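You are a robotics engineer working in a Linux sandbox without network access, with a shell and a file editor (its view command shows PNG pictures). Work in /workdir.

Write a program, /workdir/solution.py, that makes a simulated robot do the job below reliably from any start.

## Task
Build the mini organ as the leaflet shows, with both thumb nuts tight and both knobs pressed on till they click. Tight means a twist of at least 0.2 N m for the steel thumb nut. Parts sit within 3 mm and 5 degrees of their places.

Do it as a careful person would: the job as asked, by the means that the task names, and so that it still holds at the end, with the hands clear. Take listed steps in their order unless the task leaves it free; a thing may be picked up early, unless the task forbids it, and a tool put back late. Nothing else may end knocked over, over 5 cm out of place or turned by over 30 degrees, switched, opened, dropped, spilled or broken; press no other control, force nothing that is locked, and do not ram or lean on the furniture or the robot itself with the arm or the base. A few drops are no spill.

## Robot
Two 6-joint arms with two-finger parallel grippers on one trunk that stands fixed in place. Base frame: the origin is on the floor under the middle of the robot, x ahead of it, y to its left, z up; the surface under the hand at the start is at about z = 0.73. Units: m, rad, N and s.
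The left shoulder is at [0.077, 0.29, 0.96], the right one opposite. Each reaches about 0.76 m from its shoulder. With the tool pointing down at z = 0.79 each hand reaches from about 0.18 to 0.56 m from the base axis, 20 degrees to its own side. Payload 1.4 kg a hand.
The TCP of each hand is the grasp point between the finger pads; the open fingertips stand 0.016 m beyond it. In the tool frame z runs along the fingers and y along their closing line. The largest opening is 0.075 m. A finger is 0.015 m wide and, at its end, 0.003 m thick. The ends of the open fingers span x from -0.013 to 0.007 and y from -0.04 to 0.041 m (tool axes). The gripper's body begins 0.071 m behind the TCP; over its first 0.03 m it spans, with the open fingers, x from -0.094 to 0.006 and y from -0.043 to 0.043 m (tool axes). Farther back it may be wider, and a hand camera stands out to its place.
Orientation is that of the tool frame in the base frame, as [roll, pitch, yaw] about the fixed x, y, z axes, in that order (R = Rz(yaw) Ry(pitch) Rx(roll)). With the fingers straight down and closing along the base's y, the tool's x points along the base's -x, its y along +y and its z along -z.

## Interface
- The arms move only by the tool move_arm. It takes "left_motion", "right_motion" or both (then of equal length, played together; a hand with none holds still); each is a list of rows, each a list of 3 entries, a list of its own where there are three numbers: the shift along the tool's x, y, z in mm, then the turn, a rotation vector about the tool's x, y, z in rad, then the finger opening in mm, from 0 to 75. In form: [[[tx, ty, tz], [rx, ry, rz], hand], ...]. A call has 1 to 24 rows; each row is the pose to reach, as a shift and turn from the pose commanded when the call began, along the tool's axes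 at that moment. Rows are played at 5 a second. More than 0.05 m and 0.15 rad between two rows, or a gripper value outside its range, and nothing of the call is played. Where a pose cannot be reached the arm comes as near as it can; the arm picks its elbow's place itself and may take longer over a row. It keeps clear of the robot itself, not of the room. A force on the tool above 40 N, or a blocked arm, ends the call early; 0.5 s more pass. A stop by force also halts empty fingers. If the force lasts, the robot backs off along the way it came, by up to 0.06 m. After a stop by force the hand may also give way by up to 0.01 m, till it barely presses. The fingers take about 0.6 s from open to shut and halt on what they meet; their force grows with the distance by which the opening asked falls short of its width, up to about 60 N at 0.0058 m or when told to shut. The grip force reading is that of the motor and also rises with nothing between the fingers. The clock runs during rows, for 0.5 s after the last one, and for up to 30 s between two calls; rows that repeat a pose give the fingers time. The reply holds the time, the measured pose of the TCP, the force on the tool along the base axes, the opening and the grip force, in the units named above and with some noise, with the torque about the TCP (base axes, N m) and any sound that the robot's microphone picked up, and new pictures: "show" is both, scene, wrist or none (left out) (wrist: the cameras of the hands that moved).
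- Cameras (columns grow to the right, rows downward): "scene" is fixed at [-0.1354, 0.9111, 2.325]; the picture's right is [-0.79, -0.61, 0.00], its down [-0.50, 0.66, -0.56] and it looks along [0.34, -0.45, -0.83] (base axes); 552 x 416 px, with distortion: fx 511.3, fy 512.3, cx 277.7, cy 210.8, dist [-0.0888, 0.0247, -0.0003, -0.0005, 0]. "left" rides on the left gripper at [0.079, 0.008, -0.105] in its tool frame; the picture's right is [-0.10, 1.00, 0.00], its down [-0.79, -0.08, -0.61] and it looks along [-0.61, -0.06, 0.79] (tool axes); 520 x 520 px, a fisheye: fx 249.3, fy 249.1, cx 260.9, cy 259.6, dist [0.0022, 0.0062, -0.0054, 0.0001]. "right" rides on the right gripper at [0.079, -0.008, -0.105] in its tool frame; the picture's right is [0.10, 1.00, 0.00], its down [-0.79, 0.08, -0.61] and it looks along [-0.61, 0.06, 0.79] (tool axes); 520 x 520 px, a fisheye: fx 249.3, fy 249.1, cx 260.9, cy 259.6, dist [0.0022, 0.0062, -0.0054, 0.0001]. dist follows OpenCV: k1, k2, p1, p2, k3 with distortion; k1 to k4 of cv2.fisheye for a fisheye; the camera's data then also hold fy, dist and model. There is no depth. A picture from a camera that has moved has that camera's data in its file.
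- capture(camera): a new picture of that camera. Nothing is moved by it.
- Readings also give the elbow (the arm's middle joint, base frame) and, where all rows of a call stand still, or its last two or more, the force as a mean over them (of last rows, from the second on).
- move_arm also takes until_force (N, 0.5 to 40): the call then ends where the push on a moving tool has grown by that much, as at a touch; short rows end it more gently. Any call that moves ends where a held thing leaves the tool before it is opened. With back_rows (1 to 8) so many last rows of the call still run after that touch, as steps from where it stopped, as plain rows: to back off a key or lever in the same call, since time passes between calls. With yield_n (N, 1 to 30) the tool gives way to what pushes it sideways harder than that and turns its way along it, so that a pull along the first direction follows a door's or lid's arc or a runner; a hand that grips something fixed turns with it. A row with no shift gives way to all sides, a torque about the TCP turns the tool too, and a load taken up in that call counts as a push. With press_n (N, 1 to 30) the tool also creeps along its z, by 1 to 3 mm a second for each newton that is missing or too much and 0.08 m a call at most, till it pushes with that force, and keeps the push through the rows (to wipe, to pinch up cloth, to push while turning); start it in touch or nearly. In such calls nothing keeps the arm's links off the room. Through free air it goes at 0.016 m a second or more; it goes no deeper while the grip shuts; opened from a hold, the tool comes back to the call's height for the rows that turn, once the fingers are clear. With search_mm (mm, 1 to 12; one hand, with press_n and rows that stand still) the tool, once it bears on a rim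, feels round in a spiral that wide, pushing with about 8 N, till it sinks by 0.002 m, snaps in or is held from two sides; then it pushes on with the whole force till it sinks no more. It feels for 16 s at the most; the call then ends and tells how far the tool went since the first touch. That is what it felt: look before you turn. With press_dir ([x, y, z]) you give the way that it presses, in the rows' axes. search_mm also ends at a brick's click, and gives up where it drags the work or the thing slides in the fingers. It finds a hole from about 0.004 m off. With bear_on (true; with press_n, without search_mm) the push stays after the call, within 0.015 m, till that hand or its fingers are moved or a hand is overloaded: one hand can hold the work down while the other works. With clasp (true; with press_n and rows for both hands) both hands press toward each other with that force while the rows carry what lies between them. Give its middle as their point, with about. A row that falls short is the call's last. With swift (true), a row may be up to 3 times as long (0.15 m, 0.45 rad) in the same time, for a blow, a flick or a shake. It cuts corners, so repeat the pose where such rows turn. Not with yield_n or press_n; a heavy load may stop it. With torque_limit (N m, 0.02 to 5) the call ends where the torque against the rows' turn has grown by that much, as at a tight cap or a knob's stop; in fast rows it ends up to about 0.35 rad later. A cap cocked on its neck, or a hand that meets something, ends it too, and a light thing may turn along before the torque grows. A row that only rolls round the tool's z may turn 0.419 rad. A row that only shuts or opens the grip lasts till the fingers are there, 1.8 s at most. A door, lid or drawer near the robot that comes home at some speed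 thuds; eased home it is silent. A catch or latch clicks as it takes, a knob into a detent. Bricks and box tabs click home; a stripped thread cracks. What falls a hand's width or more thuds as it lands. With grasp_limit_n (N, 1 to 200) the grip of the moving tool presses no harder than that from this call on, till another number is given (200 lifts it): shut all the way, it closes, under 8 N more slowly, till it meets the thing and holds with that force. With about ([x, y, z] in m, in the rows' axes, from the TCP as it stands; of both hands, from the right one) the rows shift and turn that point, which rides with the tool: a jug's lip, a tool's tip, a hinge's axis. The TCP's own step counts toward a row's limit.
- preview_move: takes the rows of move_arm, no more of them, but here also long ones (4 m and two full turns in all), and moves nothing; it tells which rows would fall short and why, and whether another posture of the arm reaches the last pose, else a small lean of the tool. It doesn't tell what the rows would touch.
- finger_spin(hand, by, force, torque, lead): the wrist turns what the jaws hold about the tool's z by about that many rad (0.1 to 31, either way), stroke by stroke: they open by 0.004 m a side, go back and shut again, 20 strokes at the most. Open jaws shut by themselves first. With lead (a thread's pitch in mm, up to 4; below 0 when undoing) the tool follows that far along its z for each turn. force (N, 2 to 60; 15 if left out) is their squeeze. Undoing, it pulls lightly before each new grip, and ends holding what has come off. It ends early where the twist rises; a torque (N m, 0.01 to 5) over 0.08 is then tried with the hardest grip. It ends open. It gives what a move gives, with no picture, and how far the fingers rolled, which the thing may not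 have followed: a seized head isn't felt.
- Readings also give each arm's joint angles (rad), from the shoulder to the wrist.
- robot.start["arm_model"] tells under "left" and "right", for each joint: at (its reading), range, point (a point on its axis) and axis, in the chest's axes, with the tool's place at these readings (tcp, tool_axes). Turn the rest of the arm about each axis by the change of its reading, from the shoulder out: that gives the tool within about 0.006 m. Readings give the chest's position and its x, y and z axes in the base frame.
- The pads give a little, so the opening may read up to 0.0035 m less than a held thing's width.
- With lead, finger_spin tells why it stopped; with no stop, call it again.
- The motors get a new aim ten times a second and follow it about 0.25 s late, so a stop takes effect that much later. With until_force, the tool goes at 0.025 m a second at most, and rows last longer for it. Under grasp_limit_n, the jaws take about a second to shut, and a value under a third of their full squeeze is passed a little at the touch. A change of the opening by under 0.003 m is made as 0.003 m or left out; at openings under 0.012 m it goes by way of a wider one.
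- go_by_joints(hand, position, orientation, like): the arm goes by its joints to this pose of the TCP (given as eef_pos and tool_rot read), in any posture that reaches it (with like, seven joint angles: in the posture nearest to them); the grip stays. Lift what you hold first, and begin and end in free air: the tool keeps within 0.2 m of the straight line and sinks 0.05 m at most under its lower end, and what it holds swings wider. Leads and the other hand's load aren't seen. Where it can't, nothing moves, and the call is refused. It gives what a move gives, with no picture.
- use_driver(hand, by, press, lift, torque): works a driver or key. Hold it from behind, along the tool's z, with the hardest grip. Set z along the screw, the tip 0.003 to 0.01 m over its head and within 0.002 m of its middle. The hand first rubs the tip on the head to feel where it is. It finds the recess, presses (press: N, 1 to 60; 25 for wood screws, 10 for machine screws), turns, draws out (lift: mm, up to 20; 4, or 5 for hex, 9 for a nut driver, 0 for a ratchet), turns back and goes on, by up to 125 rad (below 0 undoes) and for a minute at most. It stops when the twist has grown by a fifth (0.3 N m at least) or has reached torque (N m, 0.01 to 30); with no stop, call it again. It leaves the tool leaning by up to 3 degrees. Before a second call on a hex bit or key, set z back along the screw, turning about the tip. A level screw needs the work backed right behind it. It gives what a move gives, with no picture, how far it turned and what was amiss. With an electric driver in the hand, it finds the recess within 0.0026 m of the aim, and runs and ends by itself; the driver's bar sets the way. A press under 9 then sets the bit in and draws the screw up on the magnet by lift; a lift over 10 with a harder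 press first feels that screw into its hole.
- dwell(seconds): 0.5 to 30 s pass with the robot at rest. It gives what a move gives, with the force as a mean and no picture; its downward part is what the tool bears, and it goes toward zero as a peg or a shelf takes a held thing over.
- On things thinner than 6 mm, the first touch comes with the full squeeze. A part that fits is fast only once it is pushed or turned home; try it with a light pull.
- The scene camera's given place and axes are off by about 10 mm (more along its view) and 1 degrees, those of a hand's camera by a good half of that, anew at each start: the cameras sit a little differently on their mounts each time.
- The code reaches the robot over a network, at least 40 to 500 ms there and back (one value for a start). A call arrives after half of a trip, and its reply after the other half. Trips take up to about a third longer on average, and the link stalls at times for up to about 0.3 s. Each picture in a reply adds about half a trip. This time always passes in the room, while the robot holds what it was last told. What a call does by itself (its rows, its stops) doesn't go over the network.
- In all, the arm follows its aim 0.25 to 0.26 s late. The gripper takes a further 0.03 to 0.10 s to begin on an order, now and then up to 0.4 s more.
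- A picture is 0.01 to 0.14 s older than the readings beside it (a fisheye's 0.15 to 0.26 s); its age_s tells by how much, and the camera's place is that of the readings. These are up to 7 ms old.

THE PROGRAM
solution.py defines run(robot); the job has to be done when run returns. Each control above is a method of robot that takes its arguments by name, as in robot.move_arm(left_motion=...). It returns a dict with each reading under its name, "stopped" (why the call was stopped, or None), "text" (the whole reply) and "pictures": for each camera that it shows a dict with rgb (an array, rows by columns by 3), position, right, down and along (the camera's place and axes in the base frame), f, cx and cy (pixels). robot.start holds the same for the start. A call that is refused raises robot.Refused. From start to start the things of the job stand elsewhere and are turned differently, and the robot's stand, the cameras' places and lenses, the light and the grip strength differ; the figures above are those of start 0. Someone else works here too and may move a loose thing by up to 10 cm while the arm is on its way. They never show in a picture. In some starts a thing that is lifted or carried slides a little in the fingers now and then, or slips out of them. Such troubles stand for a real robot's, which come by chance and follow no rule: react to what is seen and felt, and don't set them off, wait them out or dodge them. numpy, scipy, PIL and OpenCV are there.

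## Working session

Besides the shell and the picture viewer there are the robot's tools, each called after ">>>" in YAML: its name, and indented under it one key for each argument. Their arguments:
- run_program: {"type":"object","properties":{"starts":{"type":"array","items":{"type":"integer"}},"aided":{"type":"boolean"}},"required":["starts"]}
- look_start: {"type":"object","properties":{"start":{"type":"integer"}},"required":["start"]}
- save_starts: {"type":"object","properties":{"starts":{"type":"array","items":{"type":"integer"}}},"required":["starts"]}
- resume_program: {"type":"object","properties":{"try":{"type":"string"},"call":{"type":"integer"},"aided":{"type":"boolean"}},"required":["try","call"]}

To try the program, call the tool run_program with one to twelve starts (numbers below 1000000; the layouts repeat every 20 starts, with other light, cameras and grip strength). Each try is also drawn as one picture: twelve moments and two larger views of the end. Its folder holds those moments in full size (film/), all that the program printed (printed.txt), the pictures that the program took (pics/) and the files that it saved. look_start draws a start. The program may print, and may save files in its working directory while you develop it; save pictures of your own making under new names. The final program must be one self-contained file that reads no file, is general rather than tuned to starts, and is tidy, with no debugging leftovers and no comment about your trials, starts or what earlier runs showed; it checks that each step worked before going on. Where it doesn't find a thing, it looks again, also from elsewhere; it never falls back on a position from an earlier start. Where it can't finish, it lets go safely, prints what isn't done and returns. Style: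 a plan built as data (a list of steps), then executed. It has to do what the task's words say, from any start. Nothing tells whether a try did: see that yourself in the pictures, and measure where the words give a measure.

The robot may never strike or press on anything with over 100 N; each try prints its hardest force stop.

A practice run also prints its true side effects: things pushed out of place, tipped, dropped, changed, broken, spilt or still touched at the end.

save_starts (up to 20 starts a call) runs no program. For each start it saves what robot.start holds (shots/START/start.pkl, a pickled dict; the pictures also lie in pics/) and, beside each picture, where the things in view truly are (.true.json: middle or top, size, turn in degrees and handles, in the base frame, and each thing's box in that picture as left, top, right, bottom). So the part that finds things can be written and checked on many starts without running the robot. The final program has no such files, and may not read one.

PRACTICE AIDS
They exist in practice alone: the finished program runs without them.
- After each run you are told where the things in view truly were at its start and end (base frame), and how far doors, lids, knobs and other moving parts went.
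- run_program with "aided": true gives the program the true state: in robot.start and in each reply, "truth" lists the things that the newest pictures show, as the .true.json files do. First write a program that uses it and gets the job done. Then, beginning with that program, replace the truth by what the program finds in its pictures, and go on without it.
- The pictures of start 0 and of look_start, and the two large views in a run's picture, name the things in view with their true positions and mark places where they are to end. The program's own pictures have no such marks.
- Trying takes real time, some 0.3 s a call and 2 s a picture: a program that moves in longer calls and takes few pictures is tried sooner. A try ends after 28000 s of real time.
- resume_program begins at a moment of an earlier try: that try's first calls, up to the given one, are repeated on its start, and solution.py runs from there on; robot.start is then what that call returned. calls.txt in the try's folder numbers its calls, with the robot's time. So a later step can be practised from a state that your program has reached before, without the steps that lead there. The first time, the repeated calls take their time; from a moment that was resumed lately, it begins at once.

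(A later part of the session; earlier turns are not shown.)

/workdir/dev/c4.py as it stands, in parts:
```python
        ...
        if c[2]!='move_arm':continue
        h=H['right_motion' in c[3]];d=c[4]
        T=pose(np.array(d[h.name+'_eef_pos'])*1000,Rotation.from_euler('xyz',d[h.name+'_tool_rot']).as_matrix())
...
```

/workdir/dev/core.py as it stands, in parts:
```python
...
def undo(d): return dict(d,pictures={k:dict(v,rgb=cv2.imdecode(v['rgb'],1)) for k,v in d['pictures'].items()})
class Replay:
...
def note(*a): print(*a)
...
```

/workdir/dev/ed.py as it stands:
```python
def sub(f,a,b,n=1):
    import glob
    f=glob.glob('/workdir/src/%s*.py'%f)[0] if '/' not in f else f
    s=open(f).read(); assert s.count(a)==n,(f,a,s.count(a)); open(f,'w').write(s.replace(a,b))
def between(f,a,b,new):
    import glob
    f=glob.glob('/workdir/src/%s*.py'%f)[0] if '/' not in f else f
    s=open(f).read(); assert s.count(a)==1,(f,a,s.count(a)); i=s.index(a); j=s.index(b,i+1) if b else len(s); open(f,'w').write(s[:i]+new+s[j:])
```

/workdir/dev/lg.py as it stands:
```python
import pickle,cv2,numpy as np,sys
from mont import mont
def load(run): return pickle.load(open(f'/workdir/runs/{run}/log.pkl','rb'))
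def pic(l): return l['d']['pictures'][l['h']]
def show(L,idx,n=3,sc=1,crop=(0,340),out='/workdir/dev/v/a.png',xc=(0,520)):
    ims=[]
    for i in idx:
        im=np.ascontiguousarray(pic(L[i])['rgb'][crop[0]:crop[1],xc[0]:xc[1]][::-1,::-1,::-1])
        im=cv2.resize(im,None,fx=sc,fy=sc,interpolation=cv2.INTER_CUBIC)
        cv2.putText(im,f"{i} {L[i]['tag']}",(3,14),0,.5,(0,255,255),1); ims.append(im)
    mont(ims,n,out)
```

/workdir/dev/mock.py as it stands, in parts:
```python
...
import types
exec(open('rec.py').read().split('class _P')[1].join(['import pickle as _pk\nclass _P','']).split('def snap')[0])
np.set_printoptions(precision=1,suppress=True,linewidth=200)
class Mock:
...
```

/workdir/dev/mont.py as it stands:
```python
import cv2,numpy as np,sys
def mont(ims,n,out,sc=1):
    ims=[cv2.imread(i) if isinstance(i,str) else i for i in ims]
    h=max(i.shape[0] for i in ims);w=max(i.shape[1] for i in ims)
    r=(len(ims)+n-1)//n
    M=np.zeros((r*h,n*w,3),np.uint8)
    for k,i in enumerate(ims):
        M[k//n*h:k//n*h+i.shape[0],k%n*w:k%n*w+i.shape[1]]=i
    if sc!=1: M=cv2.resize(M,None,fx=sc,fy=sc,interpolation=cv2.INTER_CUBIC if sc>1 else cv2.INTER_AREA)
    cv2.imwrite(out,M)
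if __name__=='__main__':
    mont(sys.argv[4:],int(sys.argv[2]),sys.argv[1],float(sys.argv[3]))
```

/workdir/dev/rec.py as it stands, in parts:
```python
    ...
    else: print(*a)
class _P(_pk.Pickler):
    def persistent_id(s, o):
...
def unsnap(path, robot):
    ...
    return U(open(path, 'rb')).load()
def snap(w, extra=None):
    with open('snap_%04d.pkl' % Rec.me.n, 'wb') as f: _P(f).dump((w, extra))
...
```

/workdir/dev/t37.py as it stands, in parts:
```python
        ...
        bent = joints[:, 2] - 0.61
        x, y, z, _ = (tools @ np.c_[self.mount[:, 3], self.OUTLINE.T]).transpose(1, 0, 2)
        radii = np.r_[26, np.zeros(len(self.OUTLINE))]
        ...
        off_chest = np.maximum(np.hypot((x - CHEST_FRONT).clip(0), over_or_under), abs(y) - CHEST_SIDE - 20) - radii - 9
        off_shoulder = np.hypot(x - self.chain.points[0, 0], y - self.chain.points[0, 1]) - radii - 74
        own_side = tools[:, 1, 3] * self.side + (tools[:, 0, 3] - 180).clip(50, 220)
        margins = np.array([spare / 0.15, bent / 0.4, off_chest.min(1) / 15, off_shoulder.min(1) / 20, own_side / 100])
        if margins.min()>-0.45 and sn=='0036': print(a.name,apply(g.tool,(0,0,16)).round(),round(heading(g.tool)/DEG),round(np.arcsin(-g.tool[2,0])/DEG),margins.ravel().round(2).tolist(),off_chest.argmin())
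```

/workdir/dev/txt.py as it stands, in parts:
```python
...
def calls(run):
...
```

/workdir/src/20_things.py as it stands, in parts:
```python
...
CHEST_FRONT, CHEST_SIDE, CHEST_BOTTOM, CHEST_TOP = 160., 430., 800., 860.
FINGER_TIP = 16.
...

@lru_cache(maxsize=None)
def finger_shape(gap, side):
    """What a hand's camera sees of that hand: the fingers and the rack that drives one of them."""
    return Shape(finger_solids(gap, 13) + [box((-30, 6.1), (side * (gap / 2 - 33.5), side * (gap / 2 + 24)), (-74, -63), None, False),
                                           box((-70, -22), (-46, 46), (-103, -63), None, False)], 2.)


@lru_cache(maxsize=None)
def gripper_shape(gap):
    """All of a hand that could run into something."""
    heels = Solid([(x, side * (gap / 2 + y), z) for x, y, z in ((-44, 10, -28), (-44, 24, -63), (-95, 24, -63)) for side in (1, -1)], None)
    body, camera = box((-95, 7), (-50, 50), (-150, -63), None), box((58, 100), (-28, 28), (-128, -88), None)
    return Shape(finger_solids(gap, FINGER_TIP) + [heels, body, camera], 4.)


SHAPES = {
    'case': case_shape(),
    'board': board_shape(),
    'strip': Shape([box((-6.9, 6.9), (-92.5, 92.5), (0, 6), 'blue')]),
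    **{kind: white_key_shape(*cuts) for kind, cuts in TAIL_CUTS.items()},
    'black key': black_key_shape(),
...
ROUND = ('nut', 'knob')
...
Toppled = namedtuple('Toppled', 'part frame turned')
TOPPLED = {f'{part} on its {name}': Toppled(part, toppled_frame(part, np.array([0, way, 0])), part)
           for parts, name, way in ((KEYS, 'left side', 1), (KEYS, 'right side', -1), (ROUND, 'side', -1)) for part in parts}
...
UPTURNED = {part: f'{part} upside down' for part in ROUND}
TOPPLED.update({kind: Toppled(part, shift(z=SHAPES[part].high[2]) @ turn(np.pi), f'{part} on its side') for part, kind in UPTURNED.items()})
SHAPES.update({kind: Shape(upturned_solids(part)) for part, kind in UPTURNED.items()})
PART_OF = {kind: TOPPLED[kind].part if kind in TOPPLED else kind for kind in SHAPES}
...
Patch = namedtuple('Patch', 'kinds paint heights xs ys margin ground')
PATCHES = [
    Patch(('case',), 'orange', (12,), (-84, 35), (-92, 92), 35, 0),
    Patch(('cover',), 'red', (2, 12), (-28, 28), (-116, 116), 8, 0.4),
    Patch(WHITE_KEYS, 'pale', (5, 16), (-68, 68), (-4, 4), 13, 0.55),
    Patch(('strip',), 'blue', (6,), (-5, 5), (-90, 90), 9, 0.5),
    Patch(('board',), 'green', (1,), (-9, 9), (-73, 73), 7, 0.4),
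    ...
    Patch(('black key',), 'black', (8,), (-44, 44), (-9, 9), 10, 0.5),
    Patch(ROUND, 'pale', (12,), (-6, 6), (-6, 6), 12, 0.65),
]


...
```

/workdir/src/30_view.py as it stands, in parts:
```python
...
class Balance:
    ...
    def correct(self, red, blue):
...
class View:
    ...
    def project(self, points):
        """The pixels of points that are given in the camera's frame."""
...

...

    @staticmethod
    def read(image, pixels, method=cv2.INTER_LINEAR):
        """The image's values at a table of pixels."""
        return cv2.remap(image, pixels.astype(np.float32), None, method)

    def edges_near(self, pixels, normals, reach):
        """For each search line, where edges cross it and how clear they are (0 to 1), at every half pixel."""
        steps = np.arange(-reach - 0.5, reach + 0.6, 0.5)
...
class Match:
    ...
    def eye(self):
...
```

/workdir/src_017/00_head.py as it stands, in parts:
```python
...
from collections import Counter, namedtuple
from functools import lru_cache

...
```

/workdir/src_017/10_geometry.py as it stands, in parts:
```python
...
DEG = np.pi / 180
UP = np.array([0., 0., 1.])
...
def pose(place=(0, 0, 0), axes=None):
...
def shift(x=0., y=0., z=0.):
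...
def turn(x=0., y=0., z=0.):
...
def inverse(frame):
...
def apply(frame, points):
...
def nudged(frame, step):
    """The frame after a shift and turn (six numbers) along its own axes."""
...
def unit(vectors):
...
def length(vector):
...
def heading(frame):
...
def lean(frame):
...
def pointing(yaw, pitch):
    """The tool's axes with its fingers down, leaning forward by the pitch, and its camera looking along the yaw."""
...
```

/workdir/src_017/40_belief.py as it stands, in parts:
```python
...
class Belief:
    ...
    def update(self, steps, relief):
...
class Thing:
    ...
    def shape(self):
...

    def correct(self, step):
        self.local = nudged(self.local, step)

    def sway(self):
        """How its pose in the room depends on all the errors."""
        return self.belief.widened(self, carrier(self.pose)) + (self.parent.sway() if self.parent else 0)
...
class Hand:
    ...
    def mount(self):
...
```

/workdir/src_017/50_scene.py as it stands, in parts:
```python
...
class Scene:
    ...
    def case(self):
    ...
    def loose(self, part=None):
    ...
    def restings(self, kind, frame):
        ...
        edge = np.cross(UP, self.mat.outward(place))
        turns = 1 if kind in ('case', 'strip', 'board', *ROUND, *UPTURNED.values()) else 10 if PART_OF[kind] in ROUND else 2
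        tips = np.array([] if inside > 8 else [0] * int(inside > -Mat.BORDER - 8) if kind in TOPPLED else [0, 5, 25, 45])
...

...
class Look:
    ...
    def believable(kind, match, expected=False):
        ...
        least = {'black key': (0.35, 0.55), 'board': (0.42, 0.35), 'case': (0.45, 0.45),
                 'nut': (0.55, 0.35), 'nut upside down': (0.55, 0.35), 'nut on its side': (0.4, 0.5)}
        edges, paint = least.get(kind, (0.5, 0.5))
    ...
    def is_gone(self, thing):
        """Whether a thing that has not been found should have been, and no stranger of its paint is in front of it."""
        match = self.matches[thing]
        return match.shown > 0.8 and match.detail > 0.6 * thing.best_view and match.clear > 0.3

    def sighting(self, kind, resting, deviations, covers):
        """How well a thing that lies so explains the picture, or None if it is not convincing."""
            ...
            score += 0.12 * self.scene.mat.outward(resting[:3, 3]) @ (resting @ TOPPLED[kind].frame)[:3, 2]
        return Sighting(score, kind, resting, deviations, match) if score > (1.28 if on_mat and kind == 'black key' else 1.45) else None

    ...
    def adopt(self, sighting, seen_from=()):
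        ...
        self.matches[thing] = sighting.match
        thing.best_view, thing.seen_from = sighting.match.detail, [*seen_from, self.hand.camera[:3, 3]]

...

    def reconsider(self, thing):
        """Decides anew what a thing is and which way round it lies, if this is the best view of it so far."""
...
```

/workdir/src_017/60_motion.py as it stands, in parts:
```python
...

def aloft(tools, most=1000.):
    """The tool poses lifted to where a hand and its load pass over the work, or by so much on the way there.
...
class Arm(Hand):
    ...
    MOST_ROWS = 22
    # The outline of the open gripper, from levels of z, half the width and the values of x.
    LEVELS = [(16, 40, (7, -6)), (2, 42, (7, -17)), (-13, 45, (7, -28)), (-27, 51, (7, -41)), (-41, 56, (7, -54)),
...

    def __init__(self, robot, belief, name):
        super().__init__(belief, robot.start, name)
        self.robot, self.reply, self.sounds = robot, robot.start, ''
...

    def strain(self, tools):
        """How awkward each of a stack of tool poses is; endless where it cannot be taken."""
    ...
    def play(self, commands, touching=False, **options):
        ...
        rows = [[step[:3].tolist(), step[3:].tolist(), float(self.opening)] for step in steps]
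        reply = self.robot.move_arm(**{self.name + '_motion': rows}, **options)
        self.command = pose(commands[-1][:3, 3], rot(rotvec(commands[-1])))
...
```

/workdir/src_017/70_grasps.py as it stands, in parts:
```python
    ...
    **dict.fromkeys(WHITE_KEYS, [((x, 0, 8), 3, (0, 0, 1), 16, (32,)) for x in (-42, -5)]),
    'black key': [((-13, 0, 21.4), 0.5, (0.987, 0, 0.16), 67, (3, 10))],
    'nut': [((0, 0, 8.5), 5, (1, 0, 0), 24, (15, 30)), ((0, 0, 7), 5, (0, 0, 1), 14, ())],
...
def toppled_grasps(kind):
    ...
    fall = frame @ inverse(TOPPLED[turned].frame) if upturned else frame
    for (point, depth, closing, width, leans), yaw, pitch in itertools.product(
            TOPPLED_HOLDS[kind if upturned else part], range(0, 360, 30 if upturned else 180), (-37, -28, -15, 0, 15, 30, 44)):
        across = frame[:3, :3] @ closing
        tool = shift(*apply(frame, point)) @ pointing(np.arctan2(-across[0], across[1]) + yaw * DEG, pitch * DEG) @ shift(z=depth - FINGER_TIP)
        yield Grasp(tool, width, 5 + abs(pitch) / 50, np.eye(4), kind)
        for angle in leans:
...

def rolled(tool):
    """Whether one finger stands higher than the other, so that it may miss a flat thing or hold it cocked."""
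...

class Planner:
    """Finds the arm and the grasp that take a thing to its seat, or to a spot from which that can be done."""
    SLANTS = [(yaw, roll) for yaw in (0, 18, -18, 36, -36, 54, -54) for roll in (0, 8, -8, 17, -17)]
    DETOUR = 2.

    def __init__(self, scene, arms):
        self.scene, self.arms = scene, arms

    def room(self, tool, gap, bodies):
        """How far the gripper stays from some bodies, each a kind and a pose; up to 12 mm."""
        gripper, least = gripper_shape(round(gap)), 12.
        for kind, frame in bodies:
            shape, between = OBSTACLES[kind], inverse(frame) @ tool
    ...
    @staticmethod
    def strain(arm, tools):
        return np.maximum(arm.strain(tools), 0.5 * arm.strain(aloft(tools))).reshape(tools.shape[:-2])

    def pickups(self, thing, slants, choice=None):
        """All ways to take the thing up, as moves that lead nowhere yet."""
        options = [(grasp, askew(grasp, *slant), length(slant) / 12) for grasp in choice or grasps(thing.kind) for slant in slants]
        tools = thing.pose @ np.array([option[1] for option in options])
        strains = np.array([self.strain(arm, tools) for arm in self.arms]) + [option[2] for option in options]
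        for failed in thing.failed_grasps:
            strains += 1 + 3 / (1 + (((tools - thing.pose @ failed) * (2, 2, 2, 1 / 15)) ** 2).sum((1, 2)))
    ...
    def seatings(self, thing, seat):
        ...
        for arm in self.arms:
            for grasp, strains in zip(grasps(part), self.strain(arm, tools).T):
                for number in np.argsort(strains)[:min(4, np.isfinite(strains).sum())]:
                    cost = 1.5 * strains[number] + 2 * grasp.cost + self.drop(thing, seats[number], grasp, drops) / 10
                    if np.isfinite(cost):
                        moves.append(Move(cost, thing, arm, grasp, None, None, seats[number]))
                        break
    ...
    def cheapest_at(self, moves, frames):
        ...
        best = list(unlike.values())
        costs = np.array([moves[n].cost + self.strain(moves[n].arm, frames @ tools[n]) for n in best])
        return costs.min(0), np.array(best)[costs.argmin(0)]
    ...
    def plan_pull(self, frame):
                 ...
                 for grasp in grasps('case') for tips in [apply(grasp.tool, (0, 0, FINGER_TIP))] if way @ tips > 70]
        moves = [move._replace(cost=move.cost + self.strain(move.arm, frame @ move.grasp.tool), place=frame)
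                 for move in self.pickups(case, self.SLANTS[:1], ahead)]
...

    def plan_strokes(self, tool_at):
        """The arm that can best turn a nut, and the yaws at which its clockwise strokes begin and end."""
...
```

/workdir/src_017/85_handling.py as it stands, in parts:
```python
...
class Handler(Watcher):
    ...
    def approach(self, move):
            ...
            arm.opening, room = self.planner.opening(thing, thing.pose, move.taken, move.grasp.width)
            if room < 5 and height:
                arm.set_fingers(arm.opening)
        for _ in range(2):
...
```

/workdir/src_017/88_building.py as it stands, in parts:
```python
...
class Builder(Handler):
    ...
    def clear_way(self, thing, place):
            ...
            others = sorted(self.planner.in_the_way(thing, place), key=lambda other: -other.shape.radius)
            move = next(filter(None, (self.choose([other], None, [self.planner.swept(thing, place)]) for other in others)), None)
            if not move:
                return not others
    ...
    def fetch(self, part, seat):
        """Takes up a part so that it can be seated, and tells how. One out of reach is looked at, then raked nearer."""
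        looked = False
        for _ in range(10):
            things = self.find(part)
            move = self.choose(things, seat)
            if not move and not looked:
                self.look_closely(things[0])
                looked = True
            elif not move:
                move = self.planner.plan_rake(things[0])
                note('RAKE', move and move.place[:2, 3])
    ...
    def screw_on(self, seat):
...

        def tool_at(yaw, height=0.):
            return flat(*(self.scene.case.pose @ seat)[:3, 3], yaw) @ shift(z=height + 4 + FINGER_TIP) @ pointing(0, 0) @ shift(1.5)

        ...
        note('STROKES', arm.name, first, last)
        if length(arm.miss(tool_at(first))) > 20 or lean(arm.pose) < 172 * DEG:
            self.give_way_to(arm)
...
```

>>> run_program:
  starts: [92]

```text
start 92: the program ran to its end; ended at 7 s after 10 calls; force stops 0; side effects: none; picture: runs/018_start92/film.png
truly, at the start (base frame, m): mini organ case middle [0.385, 0.023, 0.769], turned -90.0 degrees; loose white key middle [0.435, 0.26, 0.746], turned -91.0 degrees; loose white key middle [0.259, 0.26, 0.746], turned -90.0 degrees; loose white key middle [0.436, 0.442, 0.746], turned 94.0 degrees; loose white key middle [0.24, 0.209, 0.746], turned 102.0 degrees; loose white key middle [0.435, 0.315, 0.746], turned -88.0 degrees; loose white key middle [0.435, 0.204, 0.746], turned -89.0 degrees; loose white key middle [0.234, 0.325, 0.746], turned 74.0 degrees; loose white key middle [0.487, 0.364, 0.746], turned 90.0 degrees; loose black key middle [0.236, -0.152, 0.751], turned -92.0 degrees; loose black key middle [0.219, -0.292, 0.751], turned -73.0 degrees; loose black key middle [0.236, -0.248, 0.751], turned -91.0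 degrees; loose black key middle [0.229, -0.39, 0.751], turned 91.0 degrees; loose black key middle [0.403, -0.215, 0.751], turned 7.0 degrees; contact strip middle [0.23, 0.023, 0.742], turned -90.0 degrees; encoder circuit board middle [0.342, -0.293, 0.763], turned 92.0 degrees
truly, at the end (base frame, m): mini organ case middle [0.385, 0.023, 0.769], turned -90.0 degrees; loose white key middle [0.435, 0.26, 0.746], turned -91.0 degrees; loose white key middle [0.259, 0.26, 0.746], turned -90.0 degrees; loose white key middle [0.436, 0.442, 0.746], turned 94.0 degrees; loose white key middle [0.24, 0.209, 0.746], turned 102.0 degrees; loose white key middle [0.435, 0.315, 0.746], turned -88.0 degrees; loose white key middle [0.435, 0.204, 0.746], turned -89.0 degrees; loose white key middle [0.234, 0.325, 0.746], turned 74.0 degrees; loose white key middle [0.487, 0.364, 0.746], turned 90.0 degrees; loose black key middle [0.236, -0.152, 0.751], turned -92.0 degrees; loose black key middle [0.219, -0.292, 0.751], turned -73.0 degrees; loose black key middle [0.236, -0.248, 0.751], turned -91.0 degrees; loose black key middle [0.229, -0.39, 0.751], turned 91.0 degrees; loose black key middle [0.403, -0.215, 0.751], turned 7.0 degrees; contact strip middle [0.23, 0.023, 0.742], turned -90.0 degrees; encoder circuit board middle [0.342, -0.293, 0.763], turned 92.0 degrees
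75.0 75.0 -90 0 left hand would fall short: row 9, 10, 11, 12, 13, 14, 15, 16, 17, 18, 19, 20, 21, 22, 23 (row 9: the arm would meet the robot's body; short by 0.005 m and 0.0 rad; no clear posture reaches the last pose from here)
75.0 75.0 -90 -20 left hand would fall short: row 1, 2, 3, 4, 5, 6, 7, 8, 9, 10, 11, 12, 13, 14, 15, 16, 17, 18, 19, 20, 21, 22, 23 (row 1: the arm would meet the other arm; short by 0.025 m and 0.105 rad; no clear posture reaches the last pose from here)
75.0 25.0 -90 0 left hand would fall short: row 9, 10, 11, 12, 13, 14, 15, 16, 17, 18, 19, 20, 21, 22, 23 (row 9: the arm would meet the robot's body; short by 0.005 m and 0.0 rad; no clear posture reaches the last pose from here)
75.0 25.0 -90 -20 left hand would fall short: row 1, 2, 3, 4, 5, 6, 7, 8, 9, 10, 11, 12, 13, 14, 15, 16, 17, 18, 19, 20, 21, 22, 23 (row 1: the arm would meet the other arm; short by 0.025 m and 0.105 rad; no clear posture reaches the last pose from here)
25.0 75.0 -90 0 left hand would fall short: row 17, 18, 19, 20, 21, 22, 23 (row 17: the arm would meet the robot's body; short by 0.004 m and 0.0 rad; no clear posture reaches the last pose from here; it does with the tool turned by [0.0, 0.262, 0.0] rad about the base axes)
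25.0 75.0 -90 -20 left hand would fall short: row 1, 2, 3, 4, 5, 6, 7, 8, 9, 10, 11, 12, 13, 14, 15, 16, 17, 18, 19, 20, 21, 22, 23 (row 1: the arm would meet the other arm; short by 0.025 m and 0.105 rad; no clear posture reaches the last pose from here; it does with the tool 
25.0 25.0 -90 0 left hand would fall short: row 17, 18, 19, 20, 21, 22, 23 (row 17: the arm would meet the robot's body; short by 0.004 m and 0.0 rad; no clear posture reaches the last pose from here; it does with the tool turned by [0.0, 0.262, 0.0] rad about the base axes)
25.0 25.0 -90 -20 left hand would fall short: row 1, 2, 3, 4, 5, 6, 7, 8, 9, 10, 11, 12, 13, 14, 15, 16, 17, 18, 19, 20, 21, 22, 23 (row 1: the arm would meet the other arm; short by 0.025 m and 0.105 rad; no clear posture reaches the last pose from here; it does with the tool 
calls 2 t 4.9 cpu 1
```

```bash
cd /workdir/dev; python - <<'E'
from ed import *
# chest clearance depends on the opening
between('60','''    # The outline of the open gripper''','''
    def __init__(self, robot, belief, name)''','')
sub('60','''def aloft(tools, most=1000.):''','''@lru_cache(maxsize=None)
def gripper_outline(gap):
    """Points around the gripper, from levels of z, half the width and the values of x."""
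    fingers = [(16, 2.5, (7, -6)), (2, 4.5, (7, -17)), (-13, 7.5, (7, -28)), (-27, 13.5, (7, -41)), (-41, 18.5, (7, -54)), (-57, 24.5, (7, -66))]
    levels = [(z, gap / 2 + y, xs) for z, y, xs in fingers] + [(-70, 45, (7, -95)), (-105, 45, (7, -95)), (-150, 40, (7, -95))]
    return np.array([(x, side * y, z) for z, y, xs in levels for x in xs for side in (1, -1)])


def off_chest(x, y, z):
    """How far points are from the robot's chest."""
    over_or_under = np.maximum(z - CHEST_TOP, CHEST_BOTTOM - z).clip(0)
    return np.maximum(np.hypot((x - CHEST_FRONT).clip(0), over_or_under), abs(y) - CHEST_SIDE - 20)


def aloft(tools, most=1000.):''')
sub('60','def strain(self, tools):','def strain(self, tools, gap=WIDE_OPEN):')
between('60','''        x, y, z, _ = (tools @ np.c_''','''        off_shoulder =''','''        points = np.vstack([self.mount[:3, 3], gripper_outline(round(gap))])
        x, y, z = (tools[:, :3, :3] @ points.T + tools[:, :3, 3:]).transpose(1, 0, 2)
        radii = np.r_[26, np.zeros(len(points) - 1)]
        off_body = off_chest(x, y, z) - radii - 9
''')
sub('60','off_chest.min(1) / 15','off_body.min(1) / 15')
sub('70','''        """How far the gripper stays from some bodies, each a kind and a pose; up to 12 mm."""
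        gripper, least = gripper_shape(round(gap)), 12.
''','''        """How far the gripper stays from the chest and from some bodies, each a kind and a pose; up to 12 mm."""
        gripper = gripper_shape(round(gap))
        least = min(12., off_chest(*apply(tool, gripper_outline(round(gap))).T).min() - 6)
''')
sub('70','''    def strain(arm, tools):
        return np.maximum(arm.strain(tools), 0.5 * arm.strain(aloft(tools))).reshape(tools.shape[:-2])
''','''    def strain(arm, tools, width):
        """How awkward it is to come down to each of the poses, with the fingers open for a certain width."""
        return np.maximum(arm.strain(tools, min(width + 12, WIDE_OPEN)), 0.5 * arm.strain(aloft(tools))).reshape(tools.shape[:-2])
''')
sub('70','''        options = [(grasp, askew(grasp, *slant), length(slant) / 12) for grasp in choice or grasps(thing.kind) for slant in slants]
        tools = thing.pose @ np.array([option[1] for option in options])
        strains = np.array([self.strain(arm, tools) for arm in self.arms]) + [option[2] for option in options]
''','''        options = [(grasp, askew(grasp, *slant), length(slant) / 12 + 9 * (abs(slant[0]) > most_slant(thing.kind)))
                   for grasp in choice or grasps(thing.kind) for slant in slants]
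        tools, width = thing.pose @ np.array([option[1] for option in options]), max(option[0].width for option in options)
        strains = np.array([self.strain(arm, tools, width) for arm in self.arms]) + [option[2] for option in options]
''')
sub('70','''def rolled(tool):''','''def most_slant(kind):
    """The greatest yaw from which the closing fingers surely straighten a thing, and do not pinch it by its corners."""
    return 0 if kind in TOPPLED and PART_OF[kind] == 'black key' else 18 if PART_OF[kind] in ('board', *ROUND) else 54


def rolled(tool):''')
sub('70','''self.strain(arm, tools).T):''','''self.strain(arm, tools, WIDE_OPEN).T):''')
sub('70','''                    cost = 1.5 * strains[number] + 2 * grasp.cost + self.drop(thing, seats[number], grasp, drops) / 10
''','''                    cost = 1.5 * strains[number] + 2 * grasp.cost + self.drop(thing, seats[number], grasp, drops) / 10
                    cost += max(np.pi - lean(grasp.tool) - self.FLATTEST_VIEW, 0) / (2 * DEG)
''')
sub('70','''    DETOUR = 2.
''','''    DETOUR = 2.
    # A hand that leans more than this sees too little of where its load is over the pins.
    FLATTEST_VIEW = 33 * DEG
''')
sub('70','self.strain(moves[n].arm, frames @ tools[n])','self.strain(moves[n].arm, frames @ tools[n], moves[n].grasp.width)')
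sub('70','self.strain(move.arm, frame @ move.grasp.tool), place','self.strain(move.arm, frame @ move.grasp.tool, move.grasp.width), place')
sub('85','''            if room < 5 and height:
''','''            if height and (room < 5 or arm.strain(thing.pose @ [near, move.taken]).max() > 1):
''')
# leaning strokes
between('70','    def plan_strokes',None,'''    def plan_strokes(self, middle):
        """The best arm and axis for turning a nut, and the yaws at which the clockwise strokes begin and end.

        The axis leans toward the shoulder where the nut is too far for an upright hand.
        """
        yaws, options = np.arange(2 * np.pi, -2 * np.pi, -0.1), []
        for arm, angle in itertools.product(self.arms, (0, 2, 4, 6, 9, 12, 16)):
            axis = shift(*middle) @ turn(*unit(np.cross(middle - arm.chain.points[0], UP)) * angle * DEG)
            strains = self.strain(arm, np.array([around_nut(axis, yaw) for yaw in yaws]), WIDE_OPEN) + angle / 2
            for count in range(14, 38):
                worst = np.lib.stride_tricks.sliding_window_view(strains, count).max(1)
                options.append((worst.min() + 100 / count, arm, axis, yaws[worst.argmin()], yaws[worst.argmin() + count - 1]))
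        cost, *best = min(options, key=lambda option: option[0])
        return best if np.isfinite(cost) else None


''')
sub('70','''class Planner:''','''def around_nut(axis, yaw, height=0.):
    """The tool's pose for turning a nut about the z of a frame at its middle."""
    return shift(z=height + 10 * lean(axis)) @ axis @ shift(z=FINGER_TIP - 4.5) @ pointing(yaw, 0) @ shift(1.5)


class Planner:''')
between('88','''
        def tool_at(yaw, height=0.):''','''        if length(arm.miss(tool_at(first)))''','''        strokes = self.planner.plan_strokes(apply(self.scene.case.pose @ seat, (0, 0, 8.5)))
        if not strokes:
            raise Stuck('the nut cannot be reached for turning')
        arm, axis, first, last = strokes
        tool_at = partial(around_nut, axis)
        note('STROKES', arm.name, first, last, 'lean', lean(axis) / DEG)
''')
sub('88',"or lean(arm.pose) < 172 * DEG:","or lean(inverse(axis) @ arm.pose) < 172 * DEG:")
sub('00','import lru_cache','import lru_cache, partial')
# round things
sub('40','''    def correct(self, step):
        self.local = nudged(self.local, step)

    def sway(self):
        """How its''','''    def correct(self, step):
        self.local = nudged(self.local, step * (1, 1, 1, 1, 1, self.kind not in STANDING_ROUND))

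    def sway(self):
        """How its''')
sub('20','''TOPPLED.update({kind: Toppled(part, shift''','''STANDING_ROUND = (*ROUND, *UPTURNED.values())
TOPPLED.update({kind: Toppled(part, shift''')
sub('50',"*ROUND, *UPTURNED.values()) else 10","*STANDING_ROUND) else 10")
sub('50',"'nut on its side': (0.4, 0.5)}","'nut on its side': (0.45, 0.4)}")
sub('50',"if score > (1.28 if on_mat and kind == 'black key' else 1.45) else None","if score > ({'black key': 1.28, 'nut on its side': 1.36}.get(kind, 1.45) if on_mat else 1.45) else None")
sub('50','''        match = self.matches[thing]
        if match.detail > 1.15 * thing.best_view and match.shown > 0.85:
            thing.best_view = match.detail
''','''        match = self.matches[thing]
        if self.telling(thing.kind, match) > 1.15 * thing.best_view and match.shown > 0.85:
            thing.best_view = self.telling(thing.kind, match)
''')
sub('50','thing.best_view, thing.seen_from = sighting.match.detail,','thing.best_view, thing.seen_from = self.telling(thing.kind, sighting.match),')
sub('50','''    def reconsider(self, thing):''','''    @staticmethod
    def telling(kind, match):
        """How well a view shows which way round a thing lies. Of a round one on its side, only the faces tell that."""
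        lying = PART_OF[kind] in ROUND and kind not in STANDING_ROUND
        return match.detail * (min(3 * abs(unit(match.eye)[1]), 1.5) if lying else 1)

    def reconsider(self, thing):''')
# toppled black key
sub('70','''    for (point, depth, closing, width, leans), yaw, pitch in itertools.product(
            TOPPLED_HOLDS[kind if upturned else part], range(0, 360, 30 if upturned else 180), (-37, -28, -15, 0, 15, 30, 44)):
''','''    pitches = (-29, -24, -15, 0, 15, 30) if part == 'black key' else (-37, -28, -15, 0, 15, 30, 44)
    for (point, depth, closing, width, leans), yaw, pitch in itertools.product(
            TOPPLED_HOLDS[kind if upturned else part], range(0, 360, 30 if upturned else 180), pitches):
''')
sub('70',"[((-13, 0, 21.4), 0.5,","[((-13, 0, 21.4), 1.5,")
# make room
sub('88','''for other in others)), None)
''','''
                                      for other in others if other is not self.scene.case)), None)
''')
sub('88','''[self.planner.swept(thing, place)]) 
''','''[self.planner.swept(thing, place)])
''')
sub('88','''                self.look_closely(things[0])
                looked = True
''','''                self.look_closely(things[0])
                self.clear_way(things[0], things[0].pose)
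                looked = True
''')
sub('88','''        """Takes up a part so that it can be seated, and tells how. One out of reach is looked at, then raked nearer."""
''','''        """Takes up a part so that it can be seated, and tells how.

        One that is out of reach is first looked at and freed of its neighbours, then raked nearer.
        """
''')
E
python - <<'E'
from core import *
for k in ('black key on its left side','black key on its right side'):
    for g in grasps(k):
        if g.outcome!=k: print(k,round(g.cost,2),apply(g.tool,(0,0,16)),round((np.pi-lean(g.tool))/DEG),round((np.pi-lean(g.rest@g.tool))/DEG),apply(g.rest@g.tool,gripper_shape(67).corners)[:,2].min(),apply(g.tool,gripper_shape(75).corners)[:,2].min())
E
cat mock2.py
```

```text
black key on its left side 1.31 [-12.88  12.68   3.79] 29 51 4.818083682108792 1.0731365659450383
black key on its right side 1.31 [-12.88 -12.68   3.79] 29 51 4.818083682108796 1.0731365659450383
"""whole plan without pictures: mock2.py run.start ..."""
from mock import *
import core, time, io, contextlib, traceback
for arg in sys.argv[1:]:
    r,w=world('w/%s.pkl'%arg if os.path.exists('w/%s.pkl'%arg) else sorted(glob.glob('/workdir/runs/%s/snap*'%arg.replace('.','_start')))[0]);w.scene.surveyed=True;w.scene.last_loss=None
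    t0=time.process_time();log=io.StringIO();times=[]
    with contextlib.redirect_stdout(log):
        plan=make_plan()[1:]
        try:
            while plan and attempt(r,w,plan[0]): plan.pop(0);times.append(int(r.t))
        except Exception: print(traceback.format_exc());sys.stderr.write(traceback.format_exc())
    open('/tmp/mock_%s.txt'%arg,'w').write(log.getvalue())
    print(arg,'left',len(plan),plan and plan[0].name,'calls',r.n,'t %.0f'%r.t,'cpu %.0f'%(time.process_time()-t0),'picks',log.getvalue().count('shut'),[l for l in log.getvalue().split('\n') if l.startswith('Trouble')][:2],flush=True)
```

```bash
cd /workdir/dev; python - <<'E'
from ed import *
sub('50',"(min(3 * abs(unit(match.eye)[1]), 1.5) if lying else 1)","(np.clip(4 * abs(unit(match.eye)[1]) - 0.6, 0, 1.2) if lying else 1)")
sub('70',"(0.987, 0, 0.16), 67, (3, 10))],","(0.987, 0, 0.16), 67, (10,)), ((-5, 0, 13.4), 1.5, (0, 0, 1), 26.8, ())],")
sub('70',"yield Grasp(tool, width, 5 + abs(pitch) / 50, np.eye(4), kind)","yield Grasp(tool, width, 4 + width / 20 + abs(pitch) / 50, np.eye(4), kind)")
sub('70',"(-29, -24, -15, 0, 15, 30) if","(-29, -15, 0, 15, 30) if")
E
cat > t42.py <<'E'
"""t42.py run snap lo,hi part : per picture, would the missing part be discovered?"""
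from core import *
exec(open('rec.py').read().split('class _P')[1].join(['import pickle as _pk\nclass _P','']).split('def snap')[0])
run=sys.argv[1].replace('.','_start');w=unsnap('/workdir/runs/%s/snap_%04d.pkl'%(run,int(sys.argv[2])),None)[0];hi=int(sys.argv[3]);part=sys.argv[4]
for c in Replay(run).calls[int(sys.argv[2])+1:hi]:
    if c[2]!='move_arm': continue
    d=undo(c[4]);a=w.arms['right_motion' in c[3]];a.take_reply(d)
    if not d['pictures']: continue
    if len(sys.argv)<6: [w.scene.forget(t) for t in w.scene.loose(part)]
    before=list(w.scene.things);t0=time.time();k=w.look(a,search=True)
    print(c[1],'%.1fs'%(time.time()-t0),[(t.kind,t.pose[:2,3].round().tolist(),round(heading(t.pose)/DEG),round(k.matches[t].score,2) if t in k.matches else None) for t in w.scene.loose() if t not in before or t.part==part])
E
python t42.py 017.87 361 410 nut | sed 's/np.float64//g'
```

```text
362 1.1s []
363 1.3s [('nut on its side', [333.0, 132.0], -64, (1.65))]
364 6.3s []
365 0.4s []
367 0.8s []
368 1.2s []
369 1.1s []
371 2.7s []
372 1.9s [('nut on its side', [334.0, 130.0], -65, (1.58))]
373 2.7s []
374 1.4s [('nut on its side', [334.0, 130.0], -66, (1.59))]
376 4.8s []
377 1.7s []
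378 4.6s [('knob on its side', [617.0, 91.0], 180, (1.62)), ('knob on its side', [620.0, 126.0], 133, (1.61))]
380 1.8s []
382 1.1s []
384 0.8s []
385 0.9s []
387 0.9s []
388 1.0s []
390 1.4s []
391 0.5s []
393 1.3s []
395 1.3s []
396 0.7s []
397 0.5s []
399 0.7s []
400 1.3s []
401 0.6s []
403 0.6s []
404 0.7s []
405 0.9s []
406 0.5s []
408 1.7s []
409 0.8s []
```

```bash
cd /workdir/dev; python - <<'E'
from ed import *
sub('20',"""    Patch(ROUND, 'pale', (12,), (-6, 6), (-6, 6), 12, 0.65),
""","""    Patch(ROUND, 'pale', (12,), (-6, 6), (-6, 6), 12, 0.65),
    Patch(ROUND, 'ribbed', (21,), (-7, 7), (-3, 3), 13, 0.8),
""")
E
python t42.py 017.87 361 410 nut | sed 's/np.float64//g' | cut -c1-100 | paste - - ; python v.py -s 1.6 -n 3 -c 40,340,110,410 017.87:378,379,380 >/dev/null
```

```text
362 2.9s [('knob on its side', [618.0, 97.0], -5, (1.49)), ('knob on its side', [613.0, 72.0], -26, 	363 1.3s [('nut on its side', [333.0, 133.0], -67, (1.72))]
364 9.8s []	365 1.0s [('nut on its side', [334.0, 131.0], -65, (1.45))]
367 1.2s []	368 2.7s []
369 2.0s []	371 1.5s []
372 1.1s []	373 4.9s []
374 1.8s [('nut on its side', [334.0, 130.0], -66, (1.59))]	376 6.5s []
377 2.9s []	378 7.6s [('knob on its side', [616.0, 91.0], 179, (1.6)), ('knob on its side', [621.0, 126.0], 133,
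380 2.9s []	382 1.2s []
384 1.2s []	385 1.1s []
387 1.4s []	388 1.2s []
390 2.0s []	391 0.6s []
393 1.4s []	395 1.6s []
396 0.7s []	397 0.7s []
399 0.7s []	400 1.2s []
401 0.8s []	403 1.0s []
404 0.8s []	405 1.4s []
406 0.9s []	408 2.1s []
409 1.3s []	
```

View /workdir/dev/v/a.png

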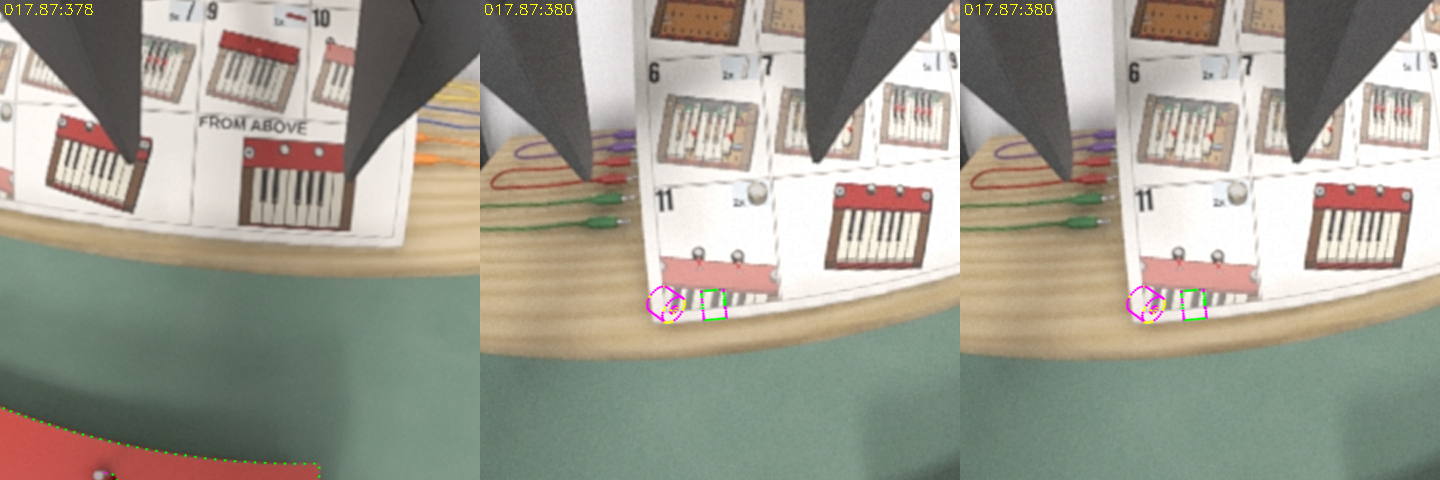

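```bash
cd /workdir/dev; cat > t43.py <<'E'
from core import *
exec(open('rec.py').read().split('class _P')[1].join(['import pickle as _pk\nclass _P','']).split('def snap')[0])
run='017_start87';w=unsnap('/workdir/runs/%s/snap_%04d.pkl'%(run,361),None)[0];P=np.array([333,132,738])
for c in Replay(run).calls[362:397]:
    if c[2]!='move_arm': continue
    d=undo(c[4]);a=w.arms['right_motion' in c[3]];a.take_reply(d)
    if c[1] not in (364,384,385,396): continue
    k=Look(w.scene,a,a.picture());k.follow_all(None)
    u=k.view.project(apply(inverse(a.camera),P+(0,0,20)));print(c[1],u,k.unexplained()[int(u[1]),int(u[0])],[(t.kind,t.pose[:2,3].round().tolist()) for t in w.scene.loose()], w.scene.case.pose[:2,3])
    for p in PATCHES[-2:]:
        for f in k.patches(p):
            if length(f[:3,3]-P)<30:
                print('  ',p.paint,f[:2,3],heading(f)/DEG)
                for r,dv in w.scene.restings('nut on its side',f):
                    m=k.match(SHAPES['nut on its side'],r,0,np.diag(dv**2),k.covers(None))[0]
                    if m.score>1.2: print('     e%.2f p%.2f c%.2f h%.2f s%.1f shown %.2f'%(m.edges,m.paint,m.clear,m.holes,m.surprise,m.shown),round(m.score,2),round(heading(r)/DEG))
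E
python t43.py
```

```text
364 [265.28 175.76] 1.0 [('knob', [279.0, 281.0]), ('knob', [304.0, -348.0])] [342.7  -81.79]
   pale [336.96 131.47] 152.7887453682195
     e0.58 p0.47 c0.79 h0.27 s3.3 shown 1.00 1.25 153
     e0.68 p0.43 c0.78 h0.00 s2.9 shown 1.00 1.28 -99
     e0.68 p0.43 c0.78 h0.00 s0.6 shown 1.00 1.28 -63
     e0.66 p0.42 c0.76 h0.00 s3.2 shown 1.00 1.25 -27
     e0.58 p0.50 c0.81 h0.28 s1.2 shown 1.00 1.27 117
   ribbed [332.96 131.47] 0.0
     e0.56 p0.43 c0.74 h1.00 s5.0 shown 1.00 1.3 0
     e0.58 p0.48 c0.80 h0.27 s2.4 shown 1.00 1.25 144
     e0.68 p0.43 c0.78 h0.00 s3.7 shown 1.00 1.28 -108
     e0.66 p0.43 c0.76 h0.00 s0.9 shown 1.00 1.26 -72
     e0.66 p0.43 c0.77 h0.00 s2.4 shown 1.00 1.26 -36
384 [400.75  86.53] 1.0 [('knob', [279.0, 281.0]), ('knob', [304.0, -348.0])] [342.7 -81.8]
   pale [335.23 135.31] 152.7887453682195
     e0.70 p0.58 c0.83 h0.60 s3.2 shown 1.00 1.49 -99
     e0.71 p0.59 c0.82 h0.58 s1.6 shown 1.00 1.51 -63
     e0.75 p0.58 c0.86 h0.80 s3.2 shown 1.00 1.59 -27
     e0.62 p0.49 c0.84 h0.17 s3.2 shown 1.00 1.31 81
     e0.62 p0.50 c0.85 h0.17 s1.9 shown 1.00 1.32 117
   ribbed [337.23 123.31] 130.96178174418816
     e0.60 p0.50 c0.85 h0.17 s2.1 shown 1.00 1.3 131
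     e0.40 p0.64 c0.82 h0.50 s1.4 shown 1.00 1.21 -121
     e0.71 p0.60 c0.83 h0.60 s2.2 shown 1.00 1.51 -85
     e0.71 p0.59 c0.80 h0.61 s2.1 shown 1.00 1.5 -49
385 [211.62 112.53] 1.0 [('knob', [279.0, 281.0]), ('knob', [304.0, -348.0])] [342.7 -81.8]
   pale [333.01 129.26] 152.7887453682195
     e0.81 p0.68 c0.79 h0.50 s3.0 shown 1.00 1.62 -99
     e0.62 p0.67 c0.78 h0.50 s1.6 shown 1.00 1.42 -63
     e0.82 p0.73 c0.80 h0.50 s3.2 shown 1.00 1.66 -27
     e0.50 p0.63 c0.76 h0.50 s1.9 shown 1.00 1.27 81
     e0.65 p0.61 c0.83 h0.50 s0.7 shown 1.00 1.45 117
   ribbed [335.01 131.26] 130.96178174418816
     e0.65 p0.63 c0.85 h0.50 s1.6 shown 1.00 1.46 131
     e0.48 p0.54 c0.76 h0.50 s2.9 shown 1.00 1.2 167
     e0.82 p0.66 c0.80 h0.50 s1.9 shown 1.00 1.63 -85
     e0.82 p0.74 c0.78 h0.50 s1.5 shown 1.00 1.66 -49
     e0.49 p0.63 c0.75 h0.50 s3.5 shown 1.00 1.26 59
     e0.65 p0.59 c0.83 h0.50 s1.9 shown 1.00 1.43 95
396 [ 69.4  155.93] 1.0 [('knob', [279.0, 281.0]), ('knob', [304.0, -348.0])] [342.71 -81.8 ]
   pale [332.77 124.38] 152.7887453682195
     e0.55 p0.67 c0.97 h0.00 s2.9 shown 1.00 1.37 153
     e0.52 p0.77 c0.95 h1.00 s3.3 shown 1.00 1.53 -99
     e0.70 p0.81 c0.86 h1.00 s2.1 shown 1.00 1.68 -63
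     e0.33 p0.69 c0.97 h0.44 s2.1 shown 1.00 1.22 -27
     e0.71 p0.73 c0.84 h0.00 s3.4 shown 1.00 1.5 81
     e0.71 p0.71 c0.86 h0.00 s1.9 shown 1.00 1.5 117
   ribbed [332.77 132.38] 130.96178174418816
     e0.71 p0.71 c0.88 h0.00 s1.5 shown 1.00 1.5 131
     e0.33 p0.70 c0.98 h0.86 s0.7 shown 1.00 1.3 167
     e0.71 p0.80 c0.84 h1.00 s4.5 shown 1.00 1.68 -121
     e0.72 p0.80 c0.83 h1.00 s1.6 shown 1.00 1.69 -85
     e0.71 p0.80 c0.85 h1.00 s1.4 shown 1.00 1.68 -49
     e0.30 p0.67 c0.98 h0.72 s0.3 shown 1.00 1.23 -13
     e0.70 p0.70 c0.86 h0.00 s1.7 shown 1.00 1.48 95
```

```bash
cd /workdir; ls; ls dev; wc -l src/*; cat dev/build.sh
```

```text
dev
pics
runs
shots
solution.py
src
src_012
src_013
src_016
src_017
start0
ba0.py
build.sh
c1.py
c2.py
c3.py
c4.py
c5.py
c6.py
cal.pkl
cal0.py
cal1.py
cal2.py
cal3.py
cam.py
col.py
core.py
dims.py
e1.py
e20.py
e21.py
e22.py
e23.py
e24.py
e30.py
e31.py
ed.py
edit1.py
edit2.py
exlib.py
f1.py
f2.py
f3.py
f4.py
f5.py
f6.py
fing.py
fing2.py
fitcase.py
fitcase2.py
h1.py
h1v.py
lg.py
m3.py
m4.py
mk.py
mock.py
mock2.py
mont.py
n.sh
nut.py
p1.py
p2.py
picks
picks.py
poses11.pkl
poses11b.pkl
rec.py
slim.py
st.sh
t1.py
t10.py
t11.py
t12.py
t13.py
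t14.py
t15.py
t2.py
t20.py
t21.py
t22.py
t3.py
t30.py
t31.py
t32.py
t33.py
t34.py
t35.py
t36.py
t37.py
t38.py
t39.py
t4.py
t40.py
t41.py
t42.py
t43.py
t5.py
t6.py
t7.py
t8.py
t9.py
txt.py
v
v.py
w
w.py
x1.py
x2.py
x3.py
x4.py
x5.py
x6.py
x7.py
x8.py
    15 src/00_head.py
   208 src/10_geometry.py
   167 src/20_things.py
   314 src/30_view.py
   215 src/40_belief.py
   372 src/50_scene.py
   215 src/60_motion.py
   317 src/70_grasps.py
   102 src/80_worker.py
   139 src/85_handling.py
   292 src/88_building.py
    46 src/90_plan.py
  2402 total
#!/bin/bash
# usage: build.sh [experiment file]
cd /workdir
if [ -z "$1" ]; then cat src/[0-9]*.py | grep -v '^ *note(' > solution.py; else cat src/[0-9]*.py dev/rec.py dev/$1 > solution.py; fi
python -m py_compile solution.py && rm -rf __pycache__ && wc -l solution.py
```

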